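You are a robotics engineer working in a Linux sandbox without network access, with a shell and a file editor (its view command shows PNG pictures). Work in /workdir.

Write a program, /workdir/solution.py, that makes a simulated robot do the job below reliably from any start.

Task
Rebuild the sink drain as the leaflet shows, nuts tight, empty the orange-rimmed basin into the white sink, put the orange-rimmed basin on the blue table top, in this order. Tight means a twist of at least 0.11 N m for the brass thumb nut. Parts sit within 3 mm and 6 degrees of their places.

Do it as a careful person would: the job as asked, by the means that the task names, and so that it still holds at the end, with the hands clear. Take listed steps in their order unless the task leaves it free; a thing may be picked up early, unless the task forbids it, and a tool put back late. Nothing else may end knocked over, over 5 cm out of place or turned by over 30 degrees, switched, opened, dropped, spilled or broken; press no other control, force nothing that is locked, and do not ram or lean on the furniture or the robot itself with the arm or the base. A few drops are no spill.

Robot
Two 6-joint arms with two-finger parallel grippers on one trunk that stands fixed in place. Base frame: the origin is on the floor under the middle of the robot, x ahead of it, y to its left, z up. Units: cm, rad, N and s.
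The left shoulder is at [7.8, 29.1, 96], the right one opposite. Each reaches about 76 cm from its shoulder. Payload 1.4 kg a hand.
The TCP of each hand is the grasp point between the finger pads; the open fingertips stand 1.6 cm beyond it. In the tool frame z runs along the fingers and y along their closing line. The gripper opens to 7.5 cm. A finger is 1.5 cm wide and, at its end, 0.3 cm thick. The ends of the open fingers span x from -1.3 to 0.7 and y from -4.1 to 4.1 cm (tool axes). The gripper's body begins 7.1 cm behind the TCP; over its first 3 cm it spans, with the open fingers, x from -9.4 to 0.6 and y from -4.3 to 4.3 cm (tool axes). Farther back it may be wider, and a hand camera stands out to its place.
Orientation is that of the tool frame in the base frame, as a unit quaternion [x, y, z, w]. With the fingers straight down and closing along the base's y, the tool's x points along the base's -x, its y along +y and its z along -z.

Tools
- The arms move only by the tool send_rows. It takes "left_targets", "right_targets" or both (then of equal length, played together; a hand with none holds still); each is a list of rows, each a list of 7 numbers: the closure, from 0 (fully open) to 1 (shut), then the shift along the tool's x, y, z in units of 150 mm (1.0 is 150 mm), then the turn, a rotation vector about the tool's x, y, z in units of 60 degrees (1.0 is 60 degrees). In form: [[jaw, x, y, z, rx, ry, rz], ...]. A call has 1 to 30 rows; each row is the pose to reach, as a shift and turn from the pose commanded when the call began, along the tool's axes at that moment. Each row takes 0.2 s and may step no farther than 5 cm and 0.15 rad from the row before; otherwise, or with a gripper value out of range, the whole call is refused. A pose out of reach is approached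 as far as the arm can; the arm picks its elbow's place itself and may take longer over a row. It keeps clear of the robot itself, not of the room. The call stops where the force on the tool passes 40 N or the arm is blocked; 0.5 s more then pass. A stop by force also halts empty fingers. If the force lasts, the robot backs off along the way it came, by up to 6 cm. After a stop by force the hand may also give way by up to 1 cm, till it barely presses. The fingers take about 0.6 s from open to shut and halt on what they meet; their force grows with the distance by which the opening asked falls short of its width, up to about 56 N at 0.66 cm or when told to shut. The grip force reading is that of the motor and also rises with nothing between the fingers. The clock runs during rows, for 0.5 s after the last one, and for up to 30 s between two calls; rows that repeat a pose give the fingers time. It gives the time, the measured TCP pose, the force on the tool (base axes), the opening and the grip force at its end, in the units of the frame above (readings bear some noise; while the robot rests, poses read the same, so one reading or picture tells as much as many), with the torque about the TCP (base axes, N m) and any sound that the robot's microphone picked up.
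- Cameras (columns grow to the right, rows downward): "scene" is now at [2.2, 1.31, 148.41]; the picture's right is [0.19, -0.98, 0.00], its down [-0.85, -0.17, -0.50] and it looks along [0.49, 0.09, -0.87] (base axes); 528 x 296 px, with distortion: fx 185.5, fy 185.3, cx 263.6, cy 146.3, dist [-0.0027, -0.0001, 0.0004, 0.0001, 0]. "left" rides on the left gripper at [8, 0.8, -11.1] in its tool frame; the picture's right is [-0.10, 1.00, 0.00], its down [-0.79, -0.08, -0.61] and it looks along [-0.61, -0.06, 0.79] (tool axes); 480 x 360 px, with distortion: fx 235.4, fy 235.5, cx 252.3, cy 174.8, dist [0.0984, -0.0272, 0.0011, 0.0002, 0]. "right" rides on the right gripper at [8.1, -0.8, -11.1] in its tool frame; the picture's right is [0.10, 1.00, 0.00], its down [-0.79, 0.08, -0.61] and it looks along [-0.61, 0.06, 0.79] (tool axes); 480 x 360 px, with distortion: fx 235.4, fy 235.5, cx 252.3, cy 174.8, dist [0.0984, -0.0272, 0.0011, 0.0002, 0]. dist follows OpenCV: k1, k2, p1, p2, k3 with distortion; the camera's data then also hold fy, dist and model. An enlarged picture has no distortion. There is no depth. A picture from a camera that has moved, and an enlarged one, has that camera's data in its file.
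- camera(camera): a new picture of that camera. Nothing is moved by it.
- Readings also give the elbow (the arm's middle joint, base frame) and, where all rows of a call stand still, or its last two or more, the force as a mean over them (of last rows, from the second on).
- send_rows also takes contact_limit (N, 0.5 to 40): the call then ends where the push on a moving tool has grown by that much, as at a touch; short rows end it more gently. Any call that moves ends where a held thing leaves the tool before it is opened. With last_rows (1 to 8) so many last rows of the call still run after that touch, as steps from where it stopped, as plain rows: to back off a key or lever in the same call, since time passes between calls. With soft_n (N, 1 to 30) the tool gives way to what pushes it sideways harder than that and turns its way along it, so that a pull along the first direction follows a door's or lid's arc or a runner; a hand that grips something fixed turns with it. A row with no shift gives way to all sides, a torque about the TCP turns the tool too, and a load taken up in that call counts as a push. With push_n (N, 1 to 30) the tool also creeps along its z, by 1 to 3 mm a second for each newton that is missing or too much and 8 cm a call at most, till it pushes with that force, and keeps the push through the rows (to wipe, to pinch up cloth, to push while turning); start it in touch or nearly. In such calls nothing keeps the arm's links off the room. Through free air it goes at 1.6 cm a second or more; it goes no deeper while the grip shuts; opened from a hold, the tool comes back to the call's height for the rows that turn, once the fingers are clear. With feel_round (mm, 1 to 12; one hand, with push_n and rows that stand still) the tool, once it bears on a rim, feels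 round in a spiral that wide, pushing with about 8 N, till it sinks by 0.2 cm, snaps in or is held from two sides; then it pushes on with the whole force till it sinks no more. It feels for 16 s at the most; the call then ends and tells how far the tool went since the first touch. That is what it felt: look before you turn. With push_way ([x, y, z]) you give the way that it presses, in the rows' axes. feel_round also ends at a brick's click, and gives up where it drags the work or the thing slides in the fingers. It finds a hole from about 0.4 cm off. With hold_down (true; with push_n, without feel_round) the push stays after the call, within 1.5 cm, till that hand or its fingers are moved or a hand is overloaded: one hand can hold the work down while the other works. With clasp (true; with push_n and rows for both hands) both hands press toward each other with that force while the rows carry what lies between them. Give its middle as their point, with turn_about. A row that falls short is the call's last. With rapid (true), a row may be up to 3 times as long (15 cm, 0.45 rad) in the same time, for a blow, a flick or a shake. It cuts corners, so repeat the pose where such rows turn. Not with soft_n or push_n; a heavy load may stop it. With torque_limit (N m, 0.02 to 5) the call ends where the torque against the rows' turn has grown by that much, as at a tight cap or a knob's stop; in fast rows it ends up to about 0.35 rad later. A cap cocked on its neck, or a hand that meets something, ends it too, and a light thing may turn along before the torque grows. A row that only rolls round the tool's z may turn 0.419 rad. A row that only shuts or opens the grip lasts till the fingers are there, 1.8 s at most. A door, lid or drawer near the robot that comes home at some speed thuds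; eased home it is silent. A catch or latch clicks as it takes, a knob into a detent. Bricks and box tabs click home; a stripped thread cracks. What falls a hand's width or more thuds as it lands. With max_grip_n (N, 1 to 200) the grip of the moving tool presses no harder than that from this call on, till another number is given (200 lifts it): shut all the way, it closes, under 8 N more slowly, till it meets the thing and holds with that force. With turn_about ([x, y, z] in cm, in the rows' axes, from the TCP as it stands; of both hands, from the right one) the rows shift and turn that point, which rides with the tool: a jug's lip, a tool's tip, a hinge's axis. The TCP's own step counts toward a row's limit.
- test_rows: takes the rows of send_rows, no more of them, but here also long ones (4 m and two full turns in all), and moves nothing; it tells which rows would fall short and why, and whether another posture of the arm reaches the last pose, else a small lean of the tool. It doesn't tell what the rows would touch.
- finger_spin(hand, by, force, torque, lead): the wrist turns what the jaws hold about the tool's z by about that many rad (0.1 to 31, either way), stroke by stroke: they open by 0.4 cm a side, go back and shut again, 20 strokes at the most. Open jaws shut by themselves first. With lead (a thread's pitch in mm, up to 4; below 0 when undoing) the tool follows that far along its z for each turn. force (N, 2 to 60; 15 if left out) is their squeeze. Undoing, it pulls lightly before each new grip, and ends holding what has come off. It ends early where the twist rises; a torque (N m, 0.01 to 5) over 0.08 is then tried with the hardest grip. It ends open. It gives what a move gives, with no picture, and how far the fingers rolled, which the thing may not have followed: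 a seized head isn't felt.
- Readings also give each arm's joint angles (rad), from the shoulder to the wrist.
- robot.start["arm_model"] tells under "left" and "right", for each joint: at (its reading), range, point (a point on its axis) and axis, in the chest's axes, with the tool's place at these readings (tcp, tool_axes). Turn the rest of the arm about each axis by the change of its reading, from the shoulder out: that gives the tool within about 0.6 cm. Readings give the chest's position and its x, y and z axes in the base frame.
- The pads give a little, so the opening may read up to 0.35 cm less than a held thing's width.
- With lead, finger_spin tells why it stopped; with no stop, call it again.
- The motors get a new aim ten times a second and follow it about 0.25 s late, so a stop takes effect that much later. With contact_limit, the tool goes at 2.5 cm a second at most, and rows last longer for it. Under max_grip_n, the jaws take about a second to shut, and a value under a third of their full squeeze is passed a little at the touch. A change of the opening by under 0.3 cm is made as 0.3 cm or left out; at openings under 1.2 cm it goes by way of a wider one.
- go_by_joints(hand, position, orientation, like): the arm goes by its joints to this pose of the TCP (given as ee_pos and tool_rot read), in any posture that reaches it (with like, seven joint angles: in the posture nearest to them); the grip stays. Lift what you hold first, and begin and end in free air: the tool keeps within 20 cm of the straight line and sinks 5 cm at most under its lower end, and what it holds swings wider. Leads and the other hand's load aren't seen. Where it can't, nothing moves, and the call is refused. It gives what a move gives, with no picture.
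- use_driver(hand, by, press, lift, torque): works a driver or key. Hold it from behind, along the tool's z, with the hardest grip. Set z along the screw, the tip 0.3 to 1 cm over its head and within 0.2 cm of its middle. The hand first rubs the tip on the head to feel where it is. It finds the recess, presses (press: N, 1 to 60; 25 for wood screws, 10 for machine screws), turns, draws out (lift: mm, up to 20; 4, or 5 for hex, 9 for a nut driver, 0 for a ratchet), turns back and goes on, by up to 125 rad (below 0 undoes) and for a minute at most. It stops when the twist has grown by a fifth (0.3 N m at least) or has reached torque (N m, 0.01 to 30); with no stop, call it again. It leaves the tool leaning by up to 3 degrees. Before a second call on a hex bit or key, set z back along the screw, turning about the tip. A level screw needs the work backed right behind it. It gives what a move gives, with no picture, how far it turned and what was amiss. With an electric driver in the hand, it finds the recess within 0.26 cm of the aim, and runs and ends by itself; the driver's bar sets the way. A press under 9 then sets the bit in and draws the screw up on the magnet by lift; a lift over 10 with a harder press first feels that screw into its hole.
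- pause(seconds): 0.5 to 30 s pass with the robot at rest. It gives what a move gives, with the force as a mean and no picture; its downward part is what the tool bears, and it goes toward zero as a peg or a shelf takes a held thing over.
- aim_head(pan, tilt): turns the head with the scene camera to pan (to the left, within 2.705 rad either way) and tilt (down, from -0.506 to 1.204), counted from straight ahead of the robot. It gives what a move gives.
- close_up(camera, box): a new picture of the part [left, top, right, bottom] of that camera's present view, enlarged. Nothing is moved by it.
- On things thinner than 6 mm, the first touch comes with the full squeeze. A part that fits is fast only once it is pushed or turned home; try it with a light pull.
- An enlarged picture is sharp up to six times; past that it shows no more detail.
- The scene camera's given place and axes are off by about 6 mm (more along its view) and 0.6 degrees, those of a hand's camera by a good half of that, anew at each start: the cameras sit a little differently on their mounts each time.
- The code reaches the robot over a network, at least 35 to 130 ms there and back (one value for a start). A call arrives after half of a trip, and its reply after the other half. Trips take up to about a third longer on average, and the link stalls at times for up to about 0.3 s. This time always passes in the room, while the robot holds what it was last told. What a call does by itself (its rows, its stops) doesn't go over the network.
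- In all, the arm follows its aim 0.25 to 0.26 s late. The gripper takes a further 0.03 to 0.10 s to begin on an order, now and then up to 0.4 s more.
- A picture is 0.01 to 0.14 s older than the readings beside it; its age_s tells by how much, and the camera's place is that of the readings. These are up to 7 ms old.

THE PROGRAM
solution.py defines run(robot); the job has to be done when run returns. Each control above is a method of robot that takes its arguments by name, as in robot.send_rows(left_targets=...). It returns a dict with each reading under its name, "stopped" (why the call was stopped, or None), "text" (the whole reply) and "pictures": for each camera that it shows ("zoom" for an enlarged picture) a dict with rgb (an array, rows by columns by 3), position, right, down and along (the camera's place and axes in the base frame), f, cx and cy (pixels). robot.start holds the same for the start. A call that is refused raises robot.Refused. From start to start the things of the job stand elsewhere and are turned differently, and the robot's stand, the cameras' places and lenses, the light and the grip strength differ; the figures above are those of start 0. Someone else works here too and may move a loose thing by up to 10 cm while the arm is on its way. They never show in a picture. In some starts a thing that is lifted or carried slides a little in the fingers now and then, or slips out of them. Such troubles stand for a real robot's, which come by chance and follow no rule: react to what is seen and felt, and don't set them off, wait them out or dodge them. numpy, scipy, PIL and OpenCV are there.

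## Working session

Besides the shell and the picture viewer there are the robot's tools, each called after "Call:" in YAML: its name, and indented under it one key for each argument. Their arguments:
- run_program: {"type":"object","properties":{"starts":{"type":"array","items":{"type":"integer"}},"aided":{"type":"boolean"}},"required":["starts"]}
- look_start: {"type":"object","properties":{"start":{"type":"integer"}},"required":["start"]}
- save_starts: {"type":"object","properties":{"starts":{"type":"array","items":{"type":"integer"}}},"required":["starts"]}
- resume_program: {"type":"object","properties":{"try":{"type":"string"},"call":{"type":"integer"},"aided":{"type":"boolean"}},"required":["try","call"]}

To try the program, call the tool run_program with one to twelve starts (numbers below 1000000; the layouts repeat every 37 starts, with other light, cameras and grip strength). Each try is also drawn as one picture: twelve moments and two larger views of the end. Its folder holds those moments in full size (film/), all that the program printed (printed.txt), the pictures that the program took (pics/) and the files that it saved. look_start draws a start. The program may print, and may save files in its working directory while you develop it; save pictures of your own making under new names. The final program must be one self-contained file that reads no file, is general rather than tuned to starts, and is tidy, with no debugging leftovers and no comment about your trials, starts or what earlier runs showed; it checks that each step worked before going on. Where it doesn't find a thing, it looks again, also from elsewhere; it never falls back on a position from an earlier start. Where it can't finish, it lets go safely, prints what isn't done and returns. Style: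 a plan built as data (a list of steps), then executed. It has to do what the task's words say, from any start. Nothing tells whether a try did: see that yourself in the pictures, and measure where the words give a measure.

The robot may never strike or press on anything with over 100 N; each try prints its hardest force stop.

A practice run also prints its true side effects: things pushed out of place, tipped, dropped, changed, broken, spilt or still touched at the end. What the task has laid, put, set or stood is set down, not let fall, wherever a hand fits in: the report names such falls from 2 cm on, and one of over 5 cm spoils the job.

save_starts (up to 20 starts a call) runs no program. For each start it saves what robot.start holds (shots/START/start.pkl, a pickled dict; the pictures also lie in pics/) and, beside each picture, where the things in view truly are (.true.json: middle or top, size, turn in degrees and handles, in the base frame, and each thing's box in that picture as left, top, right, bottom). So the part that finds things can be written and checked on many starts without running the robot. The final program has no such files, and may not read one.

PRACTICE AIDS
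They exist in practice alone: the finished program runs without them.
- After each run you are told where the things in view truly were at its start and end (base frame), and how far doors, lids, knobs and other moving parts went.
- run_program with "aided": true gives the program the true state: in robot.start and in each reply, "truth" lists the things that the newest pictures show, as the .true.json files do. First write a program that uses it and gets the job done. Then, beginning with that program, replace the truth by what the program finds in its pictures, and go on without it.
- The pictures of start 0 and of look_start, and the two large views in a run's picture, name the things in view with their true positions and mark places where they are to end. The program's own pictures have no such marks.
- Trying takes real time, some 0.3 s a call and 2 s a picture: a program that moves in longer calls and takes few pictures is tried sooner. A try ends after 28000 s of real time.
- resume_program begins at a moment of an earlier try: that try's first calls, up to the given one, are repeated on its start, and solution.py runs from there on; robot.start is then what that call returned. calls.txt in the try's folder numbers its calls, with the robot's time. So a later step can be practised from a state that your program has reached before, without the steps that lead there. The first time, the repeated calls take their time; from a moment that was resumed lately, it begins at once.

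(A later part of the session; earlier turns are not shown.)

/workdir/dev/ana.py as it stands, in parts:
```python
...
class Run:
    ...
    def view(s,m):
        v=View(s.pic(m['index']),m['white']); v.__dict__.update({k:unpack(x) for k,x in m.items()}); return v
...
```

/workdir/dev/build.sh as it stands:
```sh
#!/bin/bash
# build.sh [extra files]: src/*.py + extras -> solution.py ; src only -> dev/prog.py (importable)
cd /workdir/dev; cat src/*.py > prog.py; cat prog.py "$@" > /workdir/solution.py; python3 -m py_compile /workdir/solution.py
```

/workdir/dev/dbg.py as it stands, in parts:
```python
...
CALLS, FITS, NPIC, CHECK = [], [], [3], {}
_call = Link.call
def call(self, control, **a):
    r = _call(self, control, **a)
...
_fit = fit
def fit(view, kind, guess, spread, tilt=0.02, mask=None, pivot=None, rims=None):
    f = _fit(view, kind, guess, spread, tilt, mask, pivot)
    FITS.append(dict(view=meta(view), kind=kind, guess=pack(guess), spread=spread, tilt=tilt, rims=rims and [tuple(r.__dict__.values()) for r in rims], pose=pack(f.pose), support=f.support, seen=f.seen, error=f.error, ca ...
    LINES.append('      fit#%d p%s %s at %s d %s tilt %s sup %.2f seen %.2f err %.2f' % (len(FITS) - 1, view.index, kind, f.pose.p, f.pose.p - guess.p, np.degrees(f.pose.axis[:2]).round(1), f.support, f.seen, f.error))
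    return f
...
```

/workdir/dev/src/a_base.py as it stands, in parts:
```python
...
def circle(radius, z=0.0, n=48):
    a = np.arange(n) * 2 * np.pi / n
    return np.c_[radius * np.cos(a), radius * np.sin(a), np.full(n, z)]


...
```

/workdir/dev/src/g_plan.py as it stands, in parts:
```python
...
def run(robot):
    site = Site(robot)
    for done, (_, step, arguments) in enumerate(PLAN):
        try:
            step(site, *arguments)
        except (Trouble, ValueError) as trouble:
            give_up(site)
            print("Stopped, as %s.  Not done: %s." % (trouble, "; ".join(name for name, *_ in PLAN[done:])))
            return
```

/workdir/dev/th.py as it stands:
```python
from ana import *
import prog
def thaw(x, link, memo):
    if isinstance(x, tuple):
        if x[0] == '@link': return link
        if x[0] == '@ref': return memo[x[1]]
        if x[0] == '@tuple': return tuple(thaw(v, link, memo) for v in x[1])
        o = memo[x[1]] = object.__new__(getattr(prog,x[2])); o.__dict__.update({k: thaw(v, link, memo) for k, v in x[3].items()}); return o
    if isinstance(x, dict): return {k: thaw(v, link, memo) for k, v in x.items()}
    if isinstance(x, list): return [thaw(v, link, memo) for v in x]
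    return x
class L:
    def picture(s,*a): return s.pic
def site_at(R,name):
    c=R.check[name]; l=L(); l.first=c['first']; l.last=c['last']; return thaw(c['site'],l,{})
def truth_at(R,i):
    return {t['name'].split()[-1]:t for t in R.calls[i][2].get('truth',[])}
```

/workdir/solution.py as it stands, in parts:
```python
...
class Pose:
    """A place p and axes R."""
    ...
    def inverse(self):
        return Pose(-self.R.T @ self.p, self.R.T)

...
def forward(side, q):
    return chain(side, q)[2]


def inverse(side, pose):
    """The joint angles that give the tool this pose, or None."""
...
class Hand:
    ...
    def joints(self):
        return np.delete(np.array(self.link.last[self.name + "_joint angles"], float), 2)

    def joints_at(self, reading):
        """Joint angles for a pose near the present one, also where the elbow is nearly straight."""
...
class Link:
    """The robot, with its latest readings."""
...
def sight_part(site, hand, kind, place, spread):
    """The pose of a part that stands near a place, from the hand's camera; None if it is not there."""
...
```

```bash
cd /workdir/dev; python3 - <<'EOF'
s=open('src/g_plan.py').read()
s=s.replace("        except (Trouble, ValueError) as trouble:\n","        except Exception as trouble:        # whatever it is, the hands must not stay as they are\n")
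open('src/g_plan.py','w').write(s)
s=open('dbg.py').read()
s=s.replace("def fit(view, kind, guess, spread, tilt=0.02, mask=None, pivot=None, rims=None):\n    f = _fit(view, kind, guess, spread, tilt, mask, pivot)\n","def fit(view, kind, guess, spread, tilt=0.02, mask=None, pivot=None, rims=None):\n    f = _fit(view, kind, guess, spread, tilt, mask, pivot); f.error = 0\n")
s=s.replace("_call = Link.call\n","Hand.force = property(lambda h: np.array(h.link.last[h.name + '_force'], float))\nHand.grip_force = property(lambda h: float(h.link.last[h.name + '_grasp_force']))\n_call = Link.call\n")
open('dbg.py','w').write(s)
EOF
./build.sh; cat > h4.py <<'EOF'
from th import *
R=Run('55.118'); site=site_at(R,'12'); h=site.hands['right']
print(h.joints_at(h.command), inverse(h.side,h.command), h.joints())
rng=np.random.default_rng(0); worst=0
q0=h.joints()
for _ in range(200):
    q=q0+rng.uniform(-1,1,6)*[.03,.08,.08,.3,.3,.3]; worst=max(worst,np.abs(h.joints_at(forward(h.side,q))-q).max())
print(worst)
# sight_part with mask, on the occluded ball
R=Run('55.122'); site=site_at(R,'4'); site.loose=[('funnel',np.array([27.3,15.5,74.])),('ball',np.array([21.2,15.7,74.]))]
for i,sp in ((26,1.0),(27,.3),(29,1.),(30,.3)):
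    f=[f for f in R.fits if f['view']['index']==i][0]; v=R.view(f['view'])
    class H: look=lambda s,*a: v
    t=time.time() if 0 else 0
    print(i,(lambda p: p and p.p)(sight_part(site,H(),'ball',Pose([21.2,15.7,74.]),sp)))
EOF
python3 h4.py; python3 unused.py; head -8 /workdir/solution.py; grep -n "#" /workdir/solution.py | grep -v "# ---" | cut -c1-150 | head -60
```

```text
[ 0.47  0.87  1.56  0.46  1.34 -0.74] [ 0.47  0.87  1.56  0.46  1.34 -0.74] [ 0.47  0.87  1.55  0.46  1.35 -0.74]
3.795580516552377e-09
26 [20.67 15.89 74.31]
27 [20.86 15.86 74.49]
29 [21.07 15.87 74.48]
30 [21.18 15.88 74.6 ]
2310 lines; >120: 0 >130: 0 120
"""Rebuild a sink drain from its loose parts, then empty a basin into the sink.

Lengths are in cm and angles in rad, in the robot's base frame.  The arms do not stand where they
are read to, so each is first calibrated on the drain with its own camera, and every grip and fit
is aimed by matching the known circles of the parts to the edges in that camera's pictures.
"""
from dataclasses import dataclass
from functools import lru_cache
20:FLOOR_Z = 67.0                          # of the sink, level with the drain's flange
21:SINK_INNER = np.array([19.3, 15.2])     # half sizes about the drain
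23:TABLE_FRONT, TABLE_BACK, TABLE_SIDE = 24.0, 45.0, 64.0      # the top's edges, from the drain
24:TAP = np.array([15.0, -6.0, 27.0])      # the spout's end, from the drain
26:BORE = [(4.82, 0.0), (3.05, -0.6), (2.6, -2.85)]        # radius and height of the drain's steps
27:CUP_MOUTH = (1.76, -3.7)                # the same of the seated trap cup's rim
28:MIDDLE = np.zeros(3)                    # places in the drain, from its middle
41:    entry: float        # over the sink's floor, where it begins to go in
42:    seat: float         # over the sink's floor, in the finished drain
43:    drop: float         # how far above its seat it may be let go, where the fingers get no deeper
44:    ends: float         # how far above its foot the fingers end
45:    touch: float        # how far above their ends they touch it
47:    grip_gap: float     # wider than the free gap for a part that is gripped from inside
48:    back: float = 0.0   # how far it is gripped from the fingers' middle toward their lower corner
49:    press: float = 0.0  # how much lower the fingers are sent, so that they bear on the ground
183:JOINT_GIVE = np.array([1 / 80] * 3 + [1 / 10] * 3)      # rad for each N m
274:TIP = np.array([0.0, 0.0, 1.6])         # middle of the fingers' ends, in the tool frame
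276:                   (-3.4, -5.3, 0.78, 1.6), (-6.7, -9.5, 0.85, 2.4)]        # z, x from, x to, thickness
325:CHEST = np.array([16.2, 43.1, 85.7])    # front, side and top of the beam that carries the arms
458:    arc: str = "all"        # or the half that is "near" to or "far" from the camera
475:# the parts that can fall over: points of their hulls, and the tilt at which they lie on their sides
484:    support: float          # the share of the visible outline at which an edge was found
485:    seen: float             # the share of the outline that is visible
486:    weight: np.ndarray      # what the edges tell of place and tilt, as an information matrix
612:# the height at which a thing shows its colour, between which radii, and from where on it must not
789:    # joint zeros, shift of the whole arm, give under weight, camera's shift and turn
800:        self.load = self.held = None            # what it holds, and that thing's pose in the tool frame
801:        self.failed = []                        # poses at which the work on the present part went wrong
804:        self.lag = np.zeros(3)                  # added to the commanded place, to make up for friction
1025:        self.loose = []                 # (kind, foot) of the parts that stand about
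1026:        self.fitted = []                # kinds of the parts that are in the drain
1027:        self.basin_way = []             # the poses that the basin has passed since it was gripped
1028:        self.water = USUAL_WATER        # the weight of what it holds, in N
1289:TURNS = np.arange(-1.6, 1.61, 0.2)      # of the hand's heading, from the line of the arm
1504:    if hand.load == "ball":     # slowly, lest it be flicked away; in the cup the fingers shut again behind it
1551:LEAN_RANGE = (-0.55, 0.72)        # of fingers whose ends are at the table
1552:WAISTS = {"cup": 2.0, "funnel": 3.05, "nut": 0.7}       # how far from its foot a fallen part is gripped
1670:# where a part that is caught on its way in is tried next: shifts from its place, x along the hand's heading
1886:    hand.lag += 0.6 * (free_lag - hand.lag)     # the press bends the arm outward, and it springs back
1923:NUT_GRIP = 26.0         # N; the fingers then slip on the nut long before its thread can strip
1924:NUT_TORQUE = 0.2        # N m
1994:BASIN_WEIGHT, USUAL_WATER = 2.5, 4.2        # N
1998:BRINK, DRY_TILT, FULL_TILT = 0.7, 1.36, 1.55        # no water runs yet; the last has run; the tilt that is aimed for
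1999:THROW = np.array([2.8, -0.25, 0.0])         # where the stream lands, from the lip
2001:# the tilt in each row: poured faster, the stream is wider than the drain; slower, it runs down the basin's wall
2004:# the grip's angle from the lip, the lip's direction, and how far past the drain the lip is before the tilt begins
2306:        except Exception as trouble:        # whatever it is, the hands must not stay as they are
```

```bash
cd /workdir/dev; ./build.sh; cp ../solution.py ../dev/sol_v56.py; cp -r src src_v56
```

```text
(no output)
```

Call:
run_program:
  starts: [20,21,22,23,24,25,26,27]

```text
start 20: the program ran to its end; ended at 1072 s after 516 calls; force stops 0; side effects: none; picture: runs/056_start20/film.png
truly, at the start (base frame, cm): teal trap cup middle [44.8, 24.8, 76.0], turned -76.0 degrees; black seal ring middle [42.0, 16.5, 74.4], turned -130.0 degrees; blue dip funnel middle [57.3, 29.8, 75.7], turned -62.0 degrees; yellow hair sieve middle [30.6, 18.5, 74.7], turned -19.0 degrees; cream drain grate middle [51.4, 43.6, 75.1], turned 80.0 degrees; brass thumb nut middle [46.1, 30.4, 74.7], turned 178.0 degrees; orange-rimmed basin middle [53.1, -43.9, 79.8], turned 15.0 degrees; blue table top top [62.9, -5.0, 74.0], turned -90.0 degrees; grey ball rest middle [35.9, 28.0, 74.2], turned -90.0 degrees
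truly, at the end (base frame, cm): teal trap cup middle [51.8, -4.9, 61.3], turned -91.0 degrees; black seal ring middle [52.0, -4.9, 64.5], turned 161.0 degrees; blue dip funnel middle [52.0, -5.1, 64.0], turned -97.0 degrees; yellow hair sieve middle [51.8, -5.1, 65.5], turned -42.0 degrees; cream drain grate middle [51.9, -4.9, 67.5], turned 89.0 degrees; brass thumb nut middle [51.9, -8.9, 67.5], turned 118.0 degrees; brass thumb nut middle [51.9, -1.1, 67.5], turned 116.0 degrees; orange-rimmed basin middle [53.1, -44.6, 79.8], turned 13.0 degrees; blue table top top [62.9, -5.0, 74.0], turned -90.0 degrees; grey ball rest middle [35.9, 28.0, 74.2], turned -90.0 degrees
truly, parts that move: long wall tap lever turns from 0 (shut) to 80 (open) degrees: 0 at the start, 0 to 0 on the way, 0 at the end

start 21: the program ran to its end; ended at 1056 s after 524 calls; force stops 0; side effects: none; picture: runs/056_start21/film.png
truly, at the start (base frame, cm): teal trap cup middle [55.3, 26.7, 76.0], turned 176.0 degrees; orange float ball middle [22.6, 50.6, 75.1], turned 100.0 degrees; black seal ring middle [27.0, 31.0, 74.4], turned 53.0 degrees; blue dip funnel middle [48.1, 57.6, 75.7], turned 110.0 degrees; yellow hair sieve middle [48.1, 27.0, 74.7], turned 5.0 degrees; cream drain grate middle [52.4, 38.1, 75.1], turned -93.0 degrees; brass thumb nut middle [34.6, 41.8, 74.7], turned -99.0 degrees; brass thumb nut middle [41.4, 32.6, 74.7], turned 134.0 degrees; orange-rimmed basin middle [50.0, -36.9, 79.8], turned 6.0 degrees; blue table top top [52.9, 5.0, 74.0], turned -90.0 degrees; grey ball rest middle [25.9, 38.0, 74.2], turned -90.0 degrees
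truly, at the end (base frame, cm): teal trap cup middle [42.0, 5.0, 61.3], turned 171.0 degrees; black seal ring middle [41.8, 5.0, 64.5], turned -66.0 degrees; blue dip funnel middle [41.8, 5.1, 64.0], turned 95.0 degrees; yellow hair sieve middle [41.8, 5.0, 65.5], turned -95.0 degrees; cream drain grate middle [42.0, 5.0, 67.5], turned -89.0 degrees; brass thumb nut middle [41.9, 1.1, 67.5], turned -178.0 degrees; brass thumb nut middle [41.9, 8.9, 67.5], turned 81.0 degrees; orange-rimmed basin middle [50.0, -37.1, 79.8], turned 5.0 degrees; blue table top top [52.9, 5.0, 74.0], turned -90.0 degrees; grey ball rest middle [25.9, 38.0, 74.2], turned -90.0 degrees
Going at it again, as the funnel is not seen in the fingers.
Going at it again, as the funnel is not seen in the fingers.
Going at it again, as the funnel needs another grip.

start 22: the program ran to its end; ended at 1031 s after 495 calls; force stops 0; side effects: none; picture: runs/056_start22/film.png
truly, at the start (base frame, cm): teal trap cup middle [36.9, 47.1, 76.0], turned -90.0 degrees; orange float ball middle [28.6, 40.4, 75.1], turned 111.0 degrees; black seal ring middle [51.1, 19.9, 74.4], turned -139.0 degrees; blue dip funnel middle [50.0, 39.7, 75.7], turned -170.0 degrees; yellow hair sieve middle [35.5, 33.0, 74.7], turned -47.0 degrees; cream drain grate middle [34.6, 20.6, 75.1], turned -178.0 degrees; brass thumb nut middle [22.0, 31.6, 74.7], turned 163.0 degrees; brass thumb nut middle [55.3, 28.2, 74.7], turned -42.0 degrees; orange-rimmed basin middle [50.5, -46.7, 79.8], turned -58.0 degrees; blue table top top [52.9, -5.0, 74.0], turned -90.0 degrees; grey ball rest middle [25.9, 28.0, 74.2], turned -90.0 degrees
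truly, at the end (base frame, cm): teal trap cup middle [42.0, -4.9, 61.3], turned -123.0 degrees; orange float ball middle [41.9, -5.0, 60.8], turned -102.0 degrees; black seal ring middle [41.8, -5.0, 64.5], turned 176.0 degrees; blue dip funnel middle [41.8, -5.0, 64.0], turned 135.0 degrees; yellow hair sieve middle [41.8, -5.0, 65.5], turned -99.0 degrees; cream drain grate middle [41.9, -4.9, 67.5], turned 89.0 degrees; brass thumb nut middle [41.9, -8.9, 67.5], turned 147.0 degrees; brass thumb nut middle [41.9, -1.1, 67.5], turned -92.0 degrees; orange-rimmed basin middle [50.2, -47.5, 79.8], turned -62.0 degrees; blue table top top [52.9, -5.0, 74.0], turned -90.0 degrees; grey ball rest middle [25.9, 28.0, 74.2], turned -90.0 degrees

start 23: the program ran to its end; ended at 1036 s after 516 calls; force stops 0; side effects: none; picture: runs/056_start23/film.png
truly, at the start (base frame, cm): teal trap cup middle [26.6, 53.2, 76.0], turned 82.0 degrees; orange float ball middle [50.3, 26.0, 75.1], turned 170.0 degrees; black seal ring middle [36.4, 31.1, 74.4], turned -81.0 degrees; blue dip funnel middle [27.9, 29.1, 75.7], turned 2.0 degrees; yellow hair sieve middle [49.2, 39.1, 74.7], turned 137.0 degrees; cream drain grate middle [48.2, 56.2, 75.1], turned -63.0 degrees; brass thumb nut middle [45.4, 28.7, 74.7], turned 147.0 degrees; orange-rimmed basin middle [45.5, -35.5, 79.8], turned -119.0 degrees; blue table top top [57.9, 5.0, 74.0], turned -90.0 degrees; grey ball rest middle [30.9, 38.0, 74.2], turned -90.0 degrees
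truly, at the end (base frame, cm): teal trap cup middle [46.8, 5.0, 61.3], turned 3.0 degrees; orange float ball middle [46.9, 5.1, 60.8], turned -152.0 degrees; black seal ring middle [46.8, 5.1, 64.5], turned -138.0 degrees; blue dip funnel middle [46.8, 5.1, 64.0], turned -32.0 degrees; yellow hair sieve middle [46.9, 5.0, 65.5], turned 137.0 degrees; cream drain grate middle [46.9, 5.1, 67.5], turned -91.0 degrees; brass thumb nut middle [46.9, 1.1, 67.5], turned -176.0 degrees; brass thumb nut middle [46.9, 8.9, 67.5], turned 81.0 degrees; orange-rimmed basin middle [45.0, -36.0, 79.8], turned -123.0 degrees; blue table top top [57.9, 5.0, 74.0], turned -90.0 degrees; grey ball rest middle [30.9, 38.0, 74.2], turned -90.0 degrees
Going at it again, as the funnel does not stand where it was seen.

start 24: the program ran to its end; ended at 477 s after 328 calls; force stops 0; side effects: none; picture: runs/056_start24/film.png
truly, at the start (base frame, cm): teal trap cup middle [58.2, 27.4, 76.0], turned 48.0 degrees; orange float ball middle [30.4, 24.5, 75.1], turned -30.0 degrees; black seal ring middle [39.9, 19.4, 74.4], turned -101.0 degrees; blue dip funnel middle [59.9, 13.6, 75.7], turned -36.0 degrees; yellow hair sieve middle [50.9, 15.7, 74.7], turned -77.0 degrees; cream drain grate middle [47.1, 47.9, 75.1], turned 101.0 degrees; brass thumb nut middle [43.6, 38.2, 74.7], turned 8.0 degrees; brass thumb nut middle [77.3, 8.8, 74.7], turned -86.0 degrees; orange-rimmed basin middle [48.8, -35.3, 79.8], turned 46.0 degrees; blue table top top [62.9, -5.0, 74.0], turned -90.0 degrees; grey ball rest middle [35.9, 28.0, 74.2], turned -90.0 degrees
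truly, at the end (base frame, cm): orange float ball middle [51.8, -5.1, 60.8], turned -21.0 degrees; black seal ring middle [52.1, -5.1, 64.5], turned -145.0 degrees; blue dip funnel middle [52.1, -5.0, 64.0], turned -58.0 degrees; yellow hair sieve middle [52.0, -5.1, 65.5], turned -29.0 degrees; cream drain grate middle [51.9, -5.0, 67.5], turned 89.0 degrees; brass thumb nut middle [43.6, 38.2, 74.7], turned 8.0 degrees; brass thumb nut middle [77.3, 8.8, 74.7], turned -86.0 degrees; orange-rimmed basin middle [48.8, -35.3, 79.8], turned 46.0 degrees; blue table top top [62.9, -5.0, 74.0], turned -90.0 degrees; grey ball rest middle [35.9, 28.0, 74.2], turned -90.0 degrees
Going at it again, as no hand can grip the nut.
Going at it again, as no hand can grip the nut.
Going at it again, as no hand can grip the nut.
Going at it again, as no hand can grip the nut.
Going at it again, as no hand can grip the nut.
Going at it again, as no hand can grip the nut.
Stopped, as no hand can grip the nut.  Not done: put on the first nut and tighten it; put on the second nut and tighten it; empty the basin into the sink; put the basin on the table top; take the hands away.

start 25: the program ran to its end; ended at 1095 s after 533 calls; force stops 0; side effects: none; picture: runs/056_start25/film.png
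truly, at the start (base frame, cm): teal trap cup middle [27.6, 39.6, 76.0], turned 160.0 degrees; orange float ball middle [21.6, 9.8, 75.5], turned 0.0 degrees; black seal ring middle [33.2, 23.4, 74.4], turned 15.0 degrees; blue dip funnel middle [52.9, 14.2, 75.7], turned 131.0 degrees; yellow hair sieve middle [40.5, 15.2, 74.7], turned 99.0 degrees; cream drain grate middle [51.4, 27.1, 75.1], turned -153.0 degrees; brass thumb nut middle [35.8, 36.1, 74.7], turned -79.0 degrees; brass thumb nut middle [38.0, 39.6, 74.7], turned 171.0 degrees; orange-rimmed basin middle [42.2, -43.2, 79.8], turned -124.0 degrees; blue table top top [52.9, -5.0, 74.0], turned -90.0 degrees; grey ball rest middle [25.9, 28.0, 74.2], turned -90.0 degrees
truly, at the end (base frame, cm): teal trap cup middle [41.8, -5.1, 61.3], turned 94.0 degrees; black seal ring middle [42.0, -5.0, 64.5], turned -23.0 degrees; blue dip funnel middle [42.0, -5.0, 64.0], turned 105.0 degrees; yellow hair sieve middle [42.0, -5.0, 65.5], turned 47.0 degrees; cream drain grate middle [41.8, -5.0, 67.5], turned 91.0 degrees; brass thumb nut middle [41.9, -1.1, 67.5], turned 175.0 degrees; brass thumb nut middle [41.9, -8.9, 67.5], turned 89.0 degrees; orange-rimmed basin middle [41.9, -43.6, 79.8], turned -127.0 degrees; blue table top top [52.9, -5.0, 74.0], turned -90.0 degrees; grey ball rest middle [25.9, 28.0, 74.2], turned -90.0 degrees
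truly, parts that move: long wall tap lever turns from 0 (shut) to 80 (open) degrees: 0 at the start, 0 to 0 on the way, 0 at the end

start 26: the program ran to its end; ended at 1063 s after 499 calls; force stops 0; side effects: none; picture: runs/056_start26/film.png
truly, at the start (base frame, cm): teal trap cup middle [31.2, 40.7, 76.0], turned 80.0 degrees; orange float ball middle [22.7, 34.5, 75.1], turned 125.0 degrees; black seal ring middle [36.5, 25.5, 74.4], turned 82.0 degrees; blue dip funnel middle [51.0, 41.6, 75.7], turned 131.0 degrees; yellow hair sieve middle [25.3, 21.1, 74.7], turned -97.0 degrees; cream drain grate middle [51.8, 22.4, 75.1], turned 41.0 degrees; brass thumb nut middle [24.8, 39.8, 74.7], turned 36.0 degrees; brass thumb nut middle [20.7, 26.9, 74.7], turned -90.0 degrees; orange-rimmed basin middle [43.8, -45.1, 79.8], turned -175.0 degrees; blue table top top [52.9, -5.0, 74.0], turned -90.0 degrees; grey ball rest middle [25.9, 28.0, 74.2], turned -90.0 degrees
truly, at the end (base frame, cm): teal trap cup middle [41.9, -5.0, 61.3], turned 30.0 degrees; black seal ring middle [41.8, -5.1, 64.5], turned -25.0 degrees; blue dip funnel middle [41.9, -5.2, 64.0], turned 71.0 degrees; yellow hair sieve middle [41.9, -4.9, 65.5], turned -143.0 degrees; cream drain grate middle [41.8, -4.9, 67.5], turned 89.0 degrees; brass thumb nut middle [41.9, -8.9, 67.5], turned -111.0 degrees; brass thumb nut middle [41.9, -1.1, 67.5], turned 145.0 degrees; orange-rimmed basin middle [43.8, -45.4, 79.8], turned -176.0 degrees; blue table top top [52.9, -5.0, 74.0], turned -90.0 degrees; grey ball rest middle [25.9, 28.0, 74.2], turned -90.0 degrees
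truly, parts that move: long wall tap lever turns from 0 (shut) to 80 (open) degrees: 0 at the start, 0 to 0 on the way, 0 at the end
Going at it again, as the ring does not stand where it was seen.

start 27: the program ran to its end; ended at 1112 s after 548 calls; force stops 0; side effects: spilled 3 ml or g; picture: runs/056_start27/film.png
truly, at the start (base frame, cm): teal trap cup middle [45.7, 43.3, 76.0], turned -150.0 degrees; orange float ball middle [30.5, 22.0, 75.1], turned -156.0 degrees; black seal ring middle [41.6, 13.0, 74.4], turned -96.0 degrees; blue dip funnel middle [60.8, 16.4, 75.7], turned 84.0 degrees; yellow hair sieve middle [51.1, 15.8, 74.7], turned -49.0 degrees; cream drain grate middle [53.3, 29.9, 75.1], turned 149.0 degrees; brass thumb nut middle [37.7, 30.5, 74.7], turned -91.0 degrees; brass thumb nut middle [35.5, 12.0, 74.7], turned -37.0 degrees; orange-rimmed basin middle [49.6, -47.2, 79.8], turned 100.0 degrees; blue table top top [62.9, -10.0, 74.0], turned -90.0 degrees; grey ball rest middle [35.9, 23.0, 74.2], turned -90.0 degrees
truly, at the end (base frame, cm): teal trap cup middle [51.9, -10.1, 61.3], turned 118.0 degrees; orange float ball middle [51.9, -10.1, 60.8], turned -133.0 degrees; black seal ring middle [51.9, -10.0, 64.5], turned -146.0 degrees; yellow hair sieve middle [51.9, -10.1, 65.5], turned -71.0 degrees; cream drain grate middle [51.9, -9.9, 67.5], turned 89.0 degrees; brass thumb nut middle [51.9, -13.9, 67.5], turned -162.0 degrees; brass thumb nut middle [51.9, -6.1, 67.5], turned -104.0 degrees; orange-rimmed basin middle [50.2, -47.2, 79.8], turned 101.0 degrees; blue table top top [62.9, -10.0, 74.0], turned -90.0 degrees; grey ball rest middle [35.9, 23.0, 74.2], turned -90.0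 degrees
Going at it again, as the cup needs another grip.
```

Call:
look_start:
  start: 24

```text
clock: 0.0
left_ee_pos: [25.7, 47.07, 101.1]
left_tool_rot: [0.0, 1.0, 0.008, -0.001]
left_force: [0.0, 0.3, -1.2]
left_wrist_torque: [0.04, 0.0, 0.01]
left_finger_gap: 7.51
left_grasp_force: 0.0
left_joint angles: [-0.609, 0.086, 0.0, 1.614, 1.435, 1.583, -0.609]
left_elbow: [9.52, 32.39, 122.32]
right_ee_pos: [30.64, -13.28, 101.17]
right_tool_rot: [-0.001, 1.0, -0.002, 0.0]
right_force: [-0.6, -0.7, 0.4]
right_wrist_torque: [0.04, -0.01, 0.02]
right_finger_gap: 7.51
right_grasp_force: 0.1
right_joint angles: [0.525, 0.253, 0.0, 1.412, 1.478, 1.574, 0.522]
right_elbow: [13.39, -25.69, 121.61]
chest position: [0.01, 0.02, 95.99]
chest axes: [[1.0, -0.0004, 0.0], [0.0004, 1.0, 0.0], [0.0, 0.0, 1.0]]
head pan, tilt: [-0.145, 1.059]
pictures: runs/057_start24/pics/000_scene.png, runs/057_start24/pics/000_right.png, runs/057_start24/pics/000_left.png
```

```bash
ls /workdir/runs/056_start24 /workdir/runs/056_start24/pics | head -100 | tr '\n' ' '; grep -rh "spill" /workdir/runs/0[345]*/*.txt 2>/dev/null | sort | uniq -c | sort -rn | head
```

```text
/workdir/runs/056_start24: calls.txt film film.png pics printed.txt solution.py  /workdir/runs/056_start24/pics: 000_left.json 000_left.png 000_right.json 000_right.png 000_scene.json 000_scene.png 005_scene.json 005_scene.png 006_zoom.json 006_zoom.png 007_zoom.json 007_zoom.png 012_zoom.json 012_zoom.png 015_zoom.json 015_zoom.png 017_zoom.json 017_zoom.png 021_zoom.json 021_zoom.png 025_zoom.json 025_zoom.png 029_zoom.json 029_zoom.png 037_zoom.json 037_zoom.png 040_zoom.json 040_zoom.png 042_zoom.json 042_zoom.png 046_zoom.json 046_zoom.png 050_zoom.json 050_zoom.png 054_zoom.json 054_zoom.png 058_zoom.json 058_zoom.png 062_zoom.json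 062_zoom.png 066_zoom.json 066_zoom.png 074_zoom.json 074_zoom.png 079_zoom.json 079_zoom.png 082_zoom.json 082_zoom.png 098_zoom.json 098_zoom.png 102_zoom.json 102_zoom.png 104_zoom.json 104_zoom.png 109_zoom.json 109_zoom.png 115_zoom.json 115_zoom.png 120_zoom.json 120_zoom.png 123_zoom.json 123_zoom.png 147_zoom.json 147_zoom.png 152_zoom.json 152_zoom.png 175_zoom.json 175_zoom.png 179_zoom.json 179_zoom.png 200_zoom.json 200_zoom.png 204_zoom.json 204_zoom.png 226_zoom.json 226_zoom.png 229_zoom.json 229_zoom.png 232_zoom.json 232_zoom.png 236_zoom.json 236_zoom.png 242_zoom.json 242_zoom.png 246_zoom.json 246_zoom.png 250_zoom.json 250_zoom.png 260_zoom.json 260_zoom.png 264_zoom.json 
```

View /workdir/runs/057_start24/pics/000_scene.png

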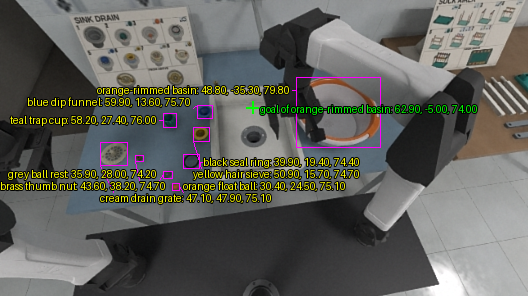

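```bash
cd /workdir/runs/056_start24; tail -12 calls.txt | cut -c1-160; ls pics/*.png | tail -3; python3 - <<'EOF'
import cv2,glob,numpy as np
f=sorted(glob.glob('pics/*.png'))
a=cv2.imread('pics/007_zoom.png'); b=cv2.imread(f[-1])
cv2.imwrite('/workdir/m.png',cv2.resize(np.hstack([a,b]),None,fx=1.6,fy=1.6,interpolation=cv2.INTER_CUBIC))
EOF
```

```text
317 463.5 s send_rows
318 465.3 s send_rows
319 465.4 s close_up
320 472.1 s send_rows
321 473.3 s send_rows
322 473.3 s close_up
323 474.0 s close_up
324 474.7 s close_up
325 475.4 s close_up
326 476.0 s close_up
327 476.7 s close_up
328 477.3 s close_up
pics/366_zoom.png
pics/367_zoom.png
pics/368_zoom.png
```

View /workdir/m.png

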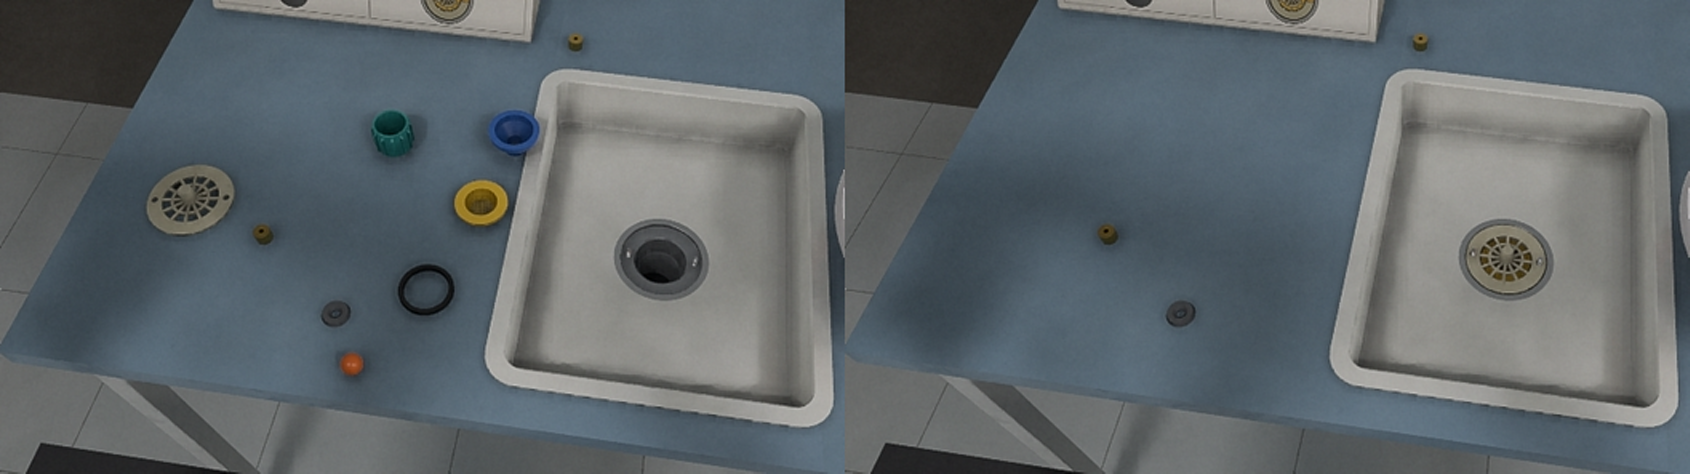

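```bash
cd /workdir/dev; ls ../shots | tr '\n' ' '; python3 - <<'EOF'
import json,glob,numpy as np,cv2,pickle
rows=[]
for s in range(20):
    fs=glob.glob('/workdir/shots/%d/pics/*.true.json'%s)
    seen={}
    for f in fs:
        for t in json.load(open(f))['things']:
            if 'top' in t and 'table' in t['name']: top=t['top']
            c=t.get('middle') or t.get('centre')
            if c: seen[(t['name'],tuple(c))]=c
    for (n,_),c in seen.items():
        if 'basin' in n or 'rest' in n: continue
        rows.append((s,n.split()[-1],c[0],c[1],c[0]-top[0]+11,c[1]-top[1],np.hypot(c[0]-6,c[1]-30)))
rows.sort(key=lambda r:-r[-1])
for r in rows[:14]: print(r[0],r[1],np.round(r[2:],1))
print(len(rows))
im=np.full((520,1040,3),255,np.uint8)
for r in rows+[(24,'nut',77.3,8.8,25.4,13.8,74.4),(16,'ball',67,15,15,25,63)]:
    col=(0,0,255) if r[1]=='nut' else (0,150,255) if r[1]=='ball' else (200,100,0)
    cv2.circle(im,(int(480-6*r[3]),int(560-6*r[2])),3,col,-1)
    cv2.circle(im,(int(960-6*r[5]),int(260-6*r[4])),3,col,-1)
cv2.rectangle(im,(int(960-6*17.2),int(260-6*21.3)),(1039,int(260+6*21.3)),(0,0,0),1)
cv2.circle(im,(int(480-6*29),int(560-6*7.8)),6*55,(0,200,0),1)
cv2.imwrite('/workdir/m.png',im)
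EOF
```

```text
0 1 10 11 12 122 13 14 15 159 16 17 18 19 196 2 233 270 3 4 48 5 6 7 8 85 9 0 cup [64.1 19.7 17.2 24.7 59. ]
5 funnel [60.   8.3 13.1 18.3 58.2]
5 nut [62.5 19.3 15.6 29.3 57.5]
3 grate [59.8 49.7 12.9 44.7 57.3]
2 funnel [62.3 20.3 10.4 25.3 57.1]
3 cup [61.6 38.9 14.7 33.9 56.3]
14 ball [57.8 50.6 10.9 50.6 55.7]
4 grate [60.1 22.5  8.2 32.5 54.6]
17 sieve [58.5 16.5 11.6 21.5 54.2]
1 funnel [58.5 22.4 11.6 27.4 53. ]
16 nut [58.3 32.9  6.4 42.9 52.4]
12 cup [57.8 35.9  5.9 30.9 52.1]
15 funnel [57.2 25.3 15.3 30.3 51.4]
2 grate [55.5 43.1  3.6 48.1 51.2]
159
```

View /workdir/m.png

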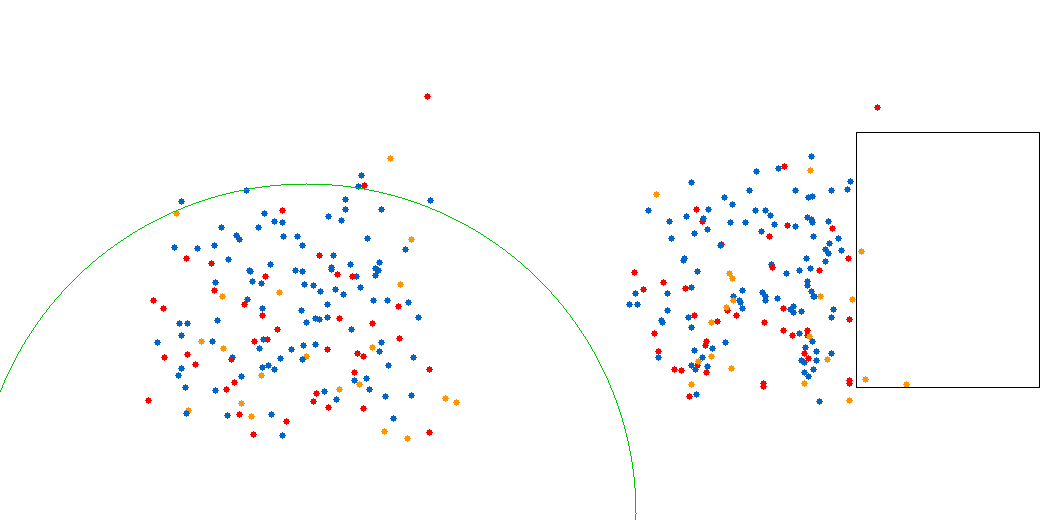

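```bash
cd /workdir; ls; cd dev; ls; wc -l src/*.py
```

```text
__pycache__
dev
m.png
m1.png
pics
runs
shots
solution.py
start0
tab.py
a1.py
a2.py
a3.py
a4.py
a5.py
a6.py
a7.py
ana.py
b1.py
b2.py
b3.py
b4.py
b5.py
b6.py
b7.py
b8.py
b9.py
build.sh
c1.py
cases16.pkl
cm.py
d1.py
d2.py
d3.py
d4.py
d5.py
d6.py
dbg.py
e1.py
e10.py
e11.py
e2.py
e3.py
e4.py
e5.py
e6.py
e7.py
e8.py
e9.py
f1.py
f2.pkl
f2.py
f3.pkl
f3.py
f4.py
fake.py
fr.py
g1.py
g10.py
g11.py
g12.py
g13.py
g14.py
g15.py
g16.py
g17.py
g18.py
g19.py
g2.py
g20.py
g21.py
g22.py
g23.py
g3.py
g4.py
g5.py
g6.py
g7.py
g8.py
g9.py
h1.pkl
h1.py
h2.py
h3.py
h4.py
kin.py
lib0.py
lib1.py
mk.sh
mm.py
mont.py
off.py
prog.py
pud.py
pud2.py
q.py
res.py
rz.py
s1.py
s2.py
s3.py
s4.py
s5.py
s6.py
s7.py
sol_v56.py
src
src_old1
src_old2
src_old3
src_old4
src_old5
src_old6
src_old7
src_old8
src_old9
src_v56
st_basin.py
st_x.py
sx.py
t1.py
t10.py
t11.py
t12.py
t13.py
t2.py
t20.py
t3.py
t4.py
t5.py
t6.py
t7.py
t8.py
t9.py
t_tip.py
t_tip2.py
th.py
tidy1.py
unused.py
vis0.py
vis1.py
wrap.py
   356 src/a_base.py
   426 src/b_vision.py
   231 src/c_hand.py
   270 src/d_site.py
   703 src/e_parts.py
   273 src/f_basin.py
    50 src/g_plan.py
  2309 total
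```

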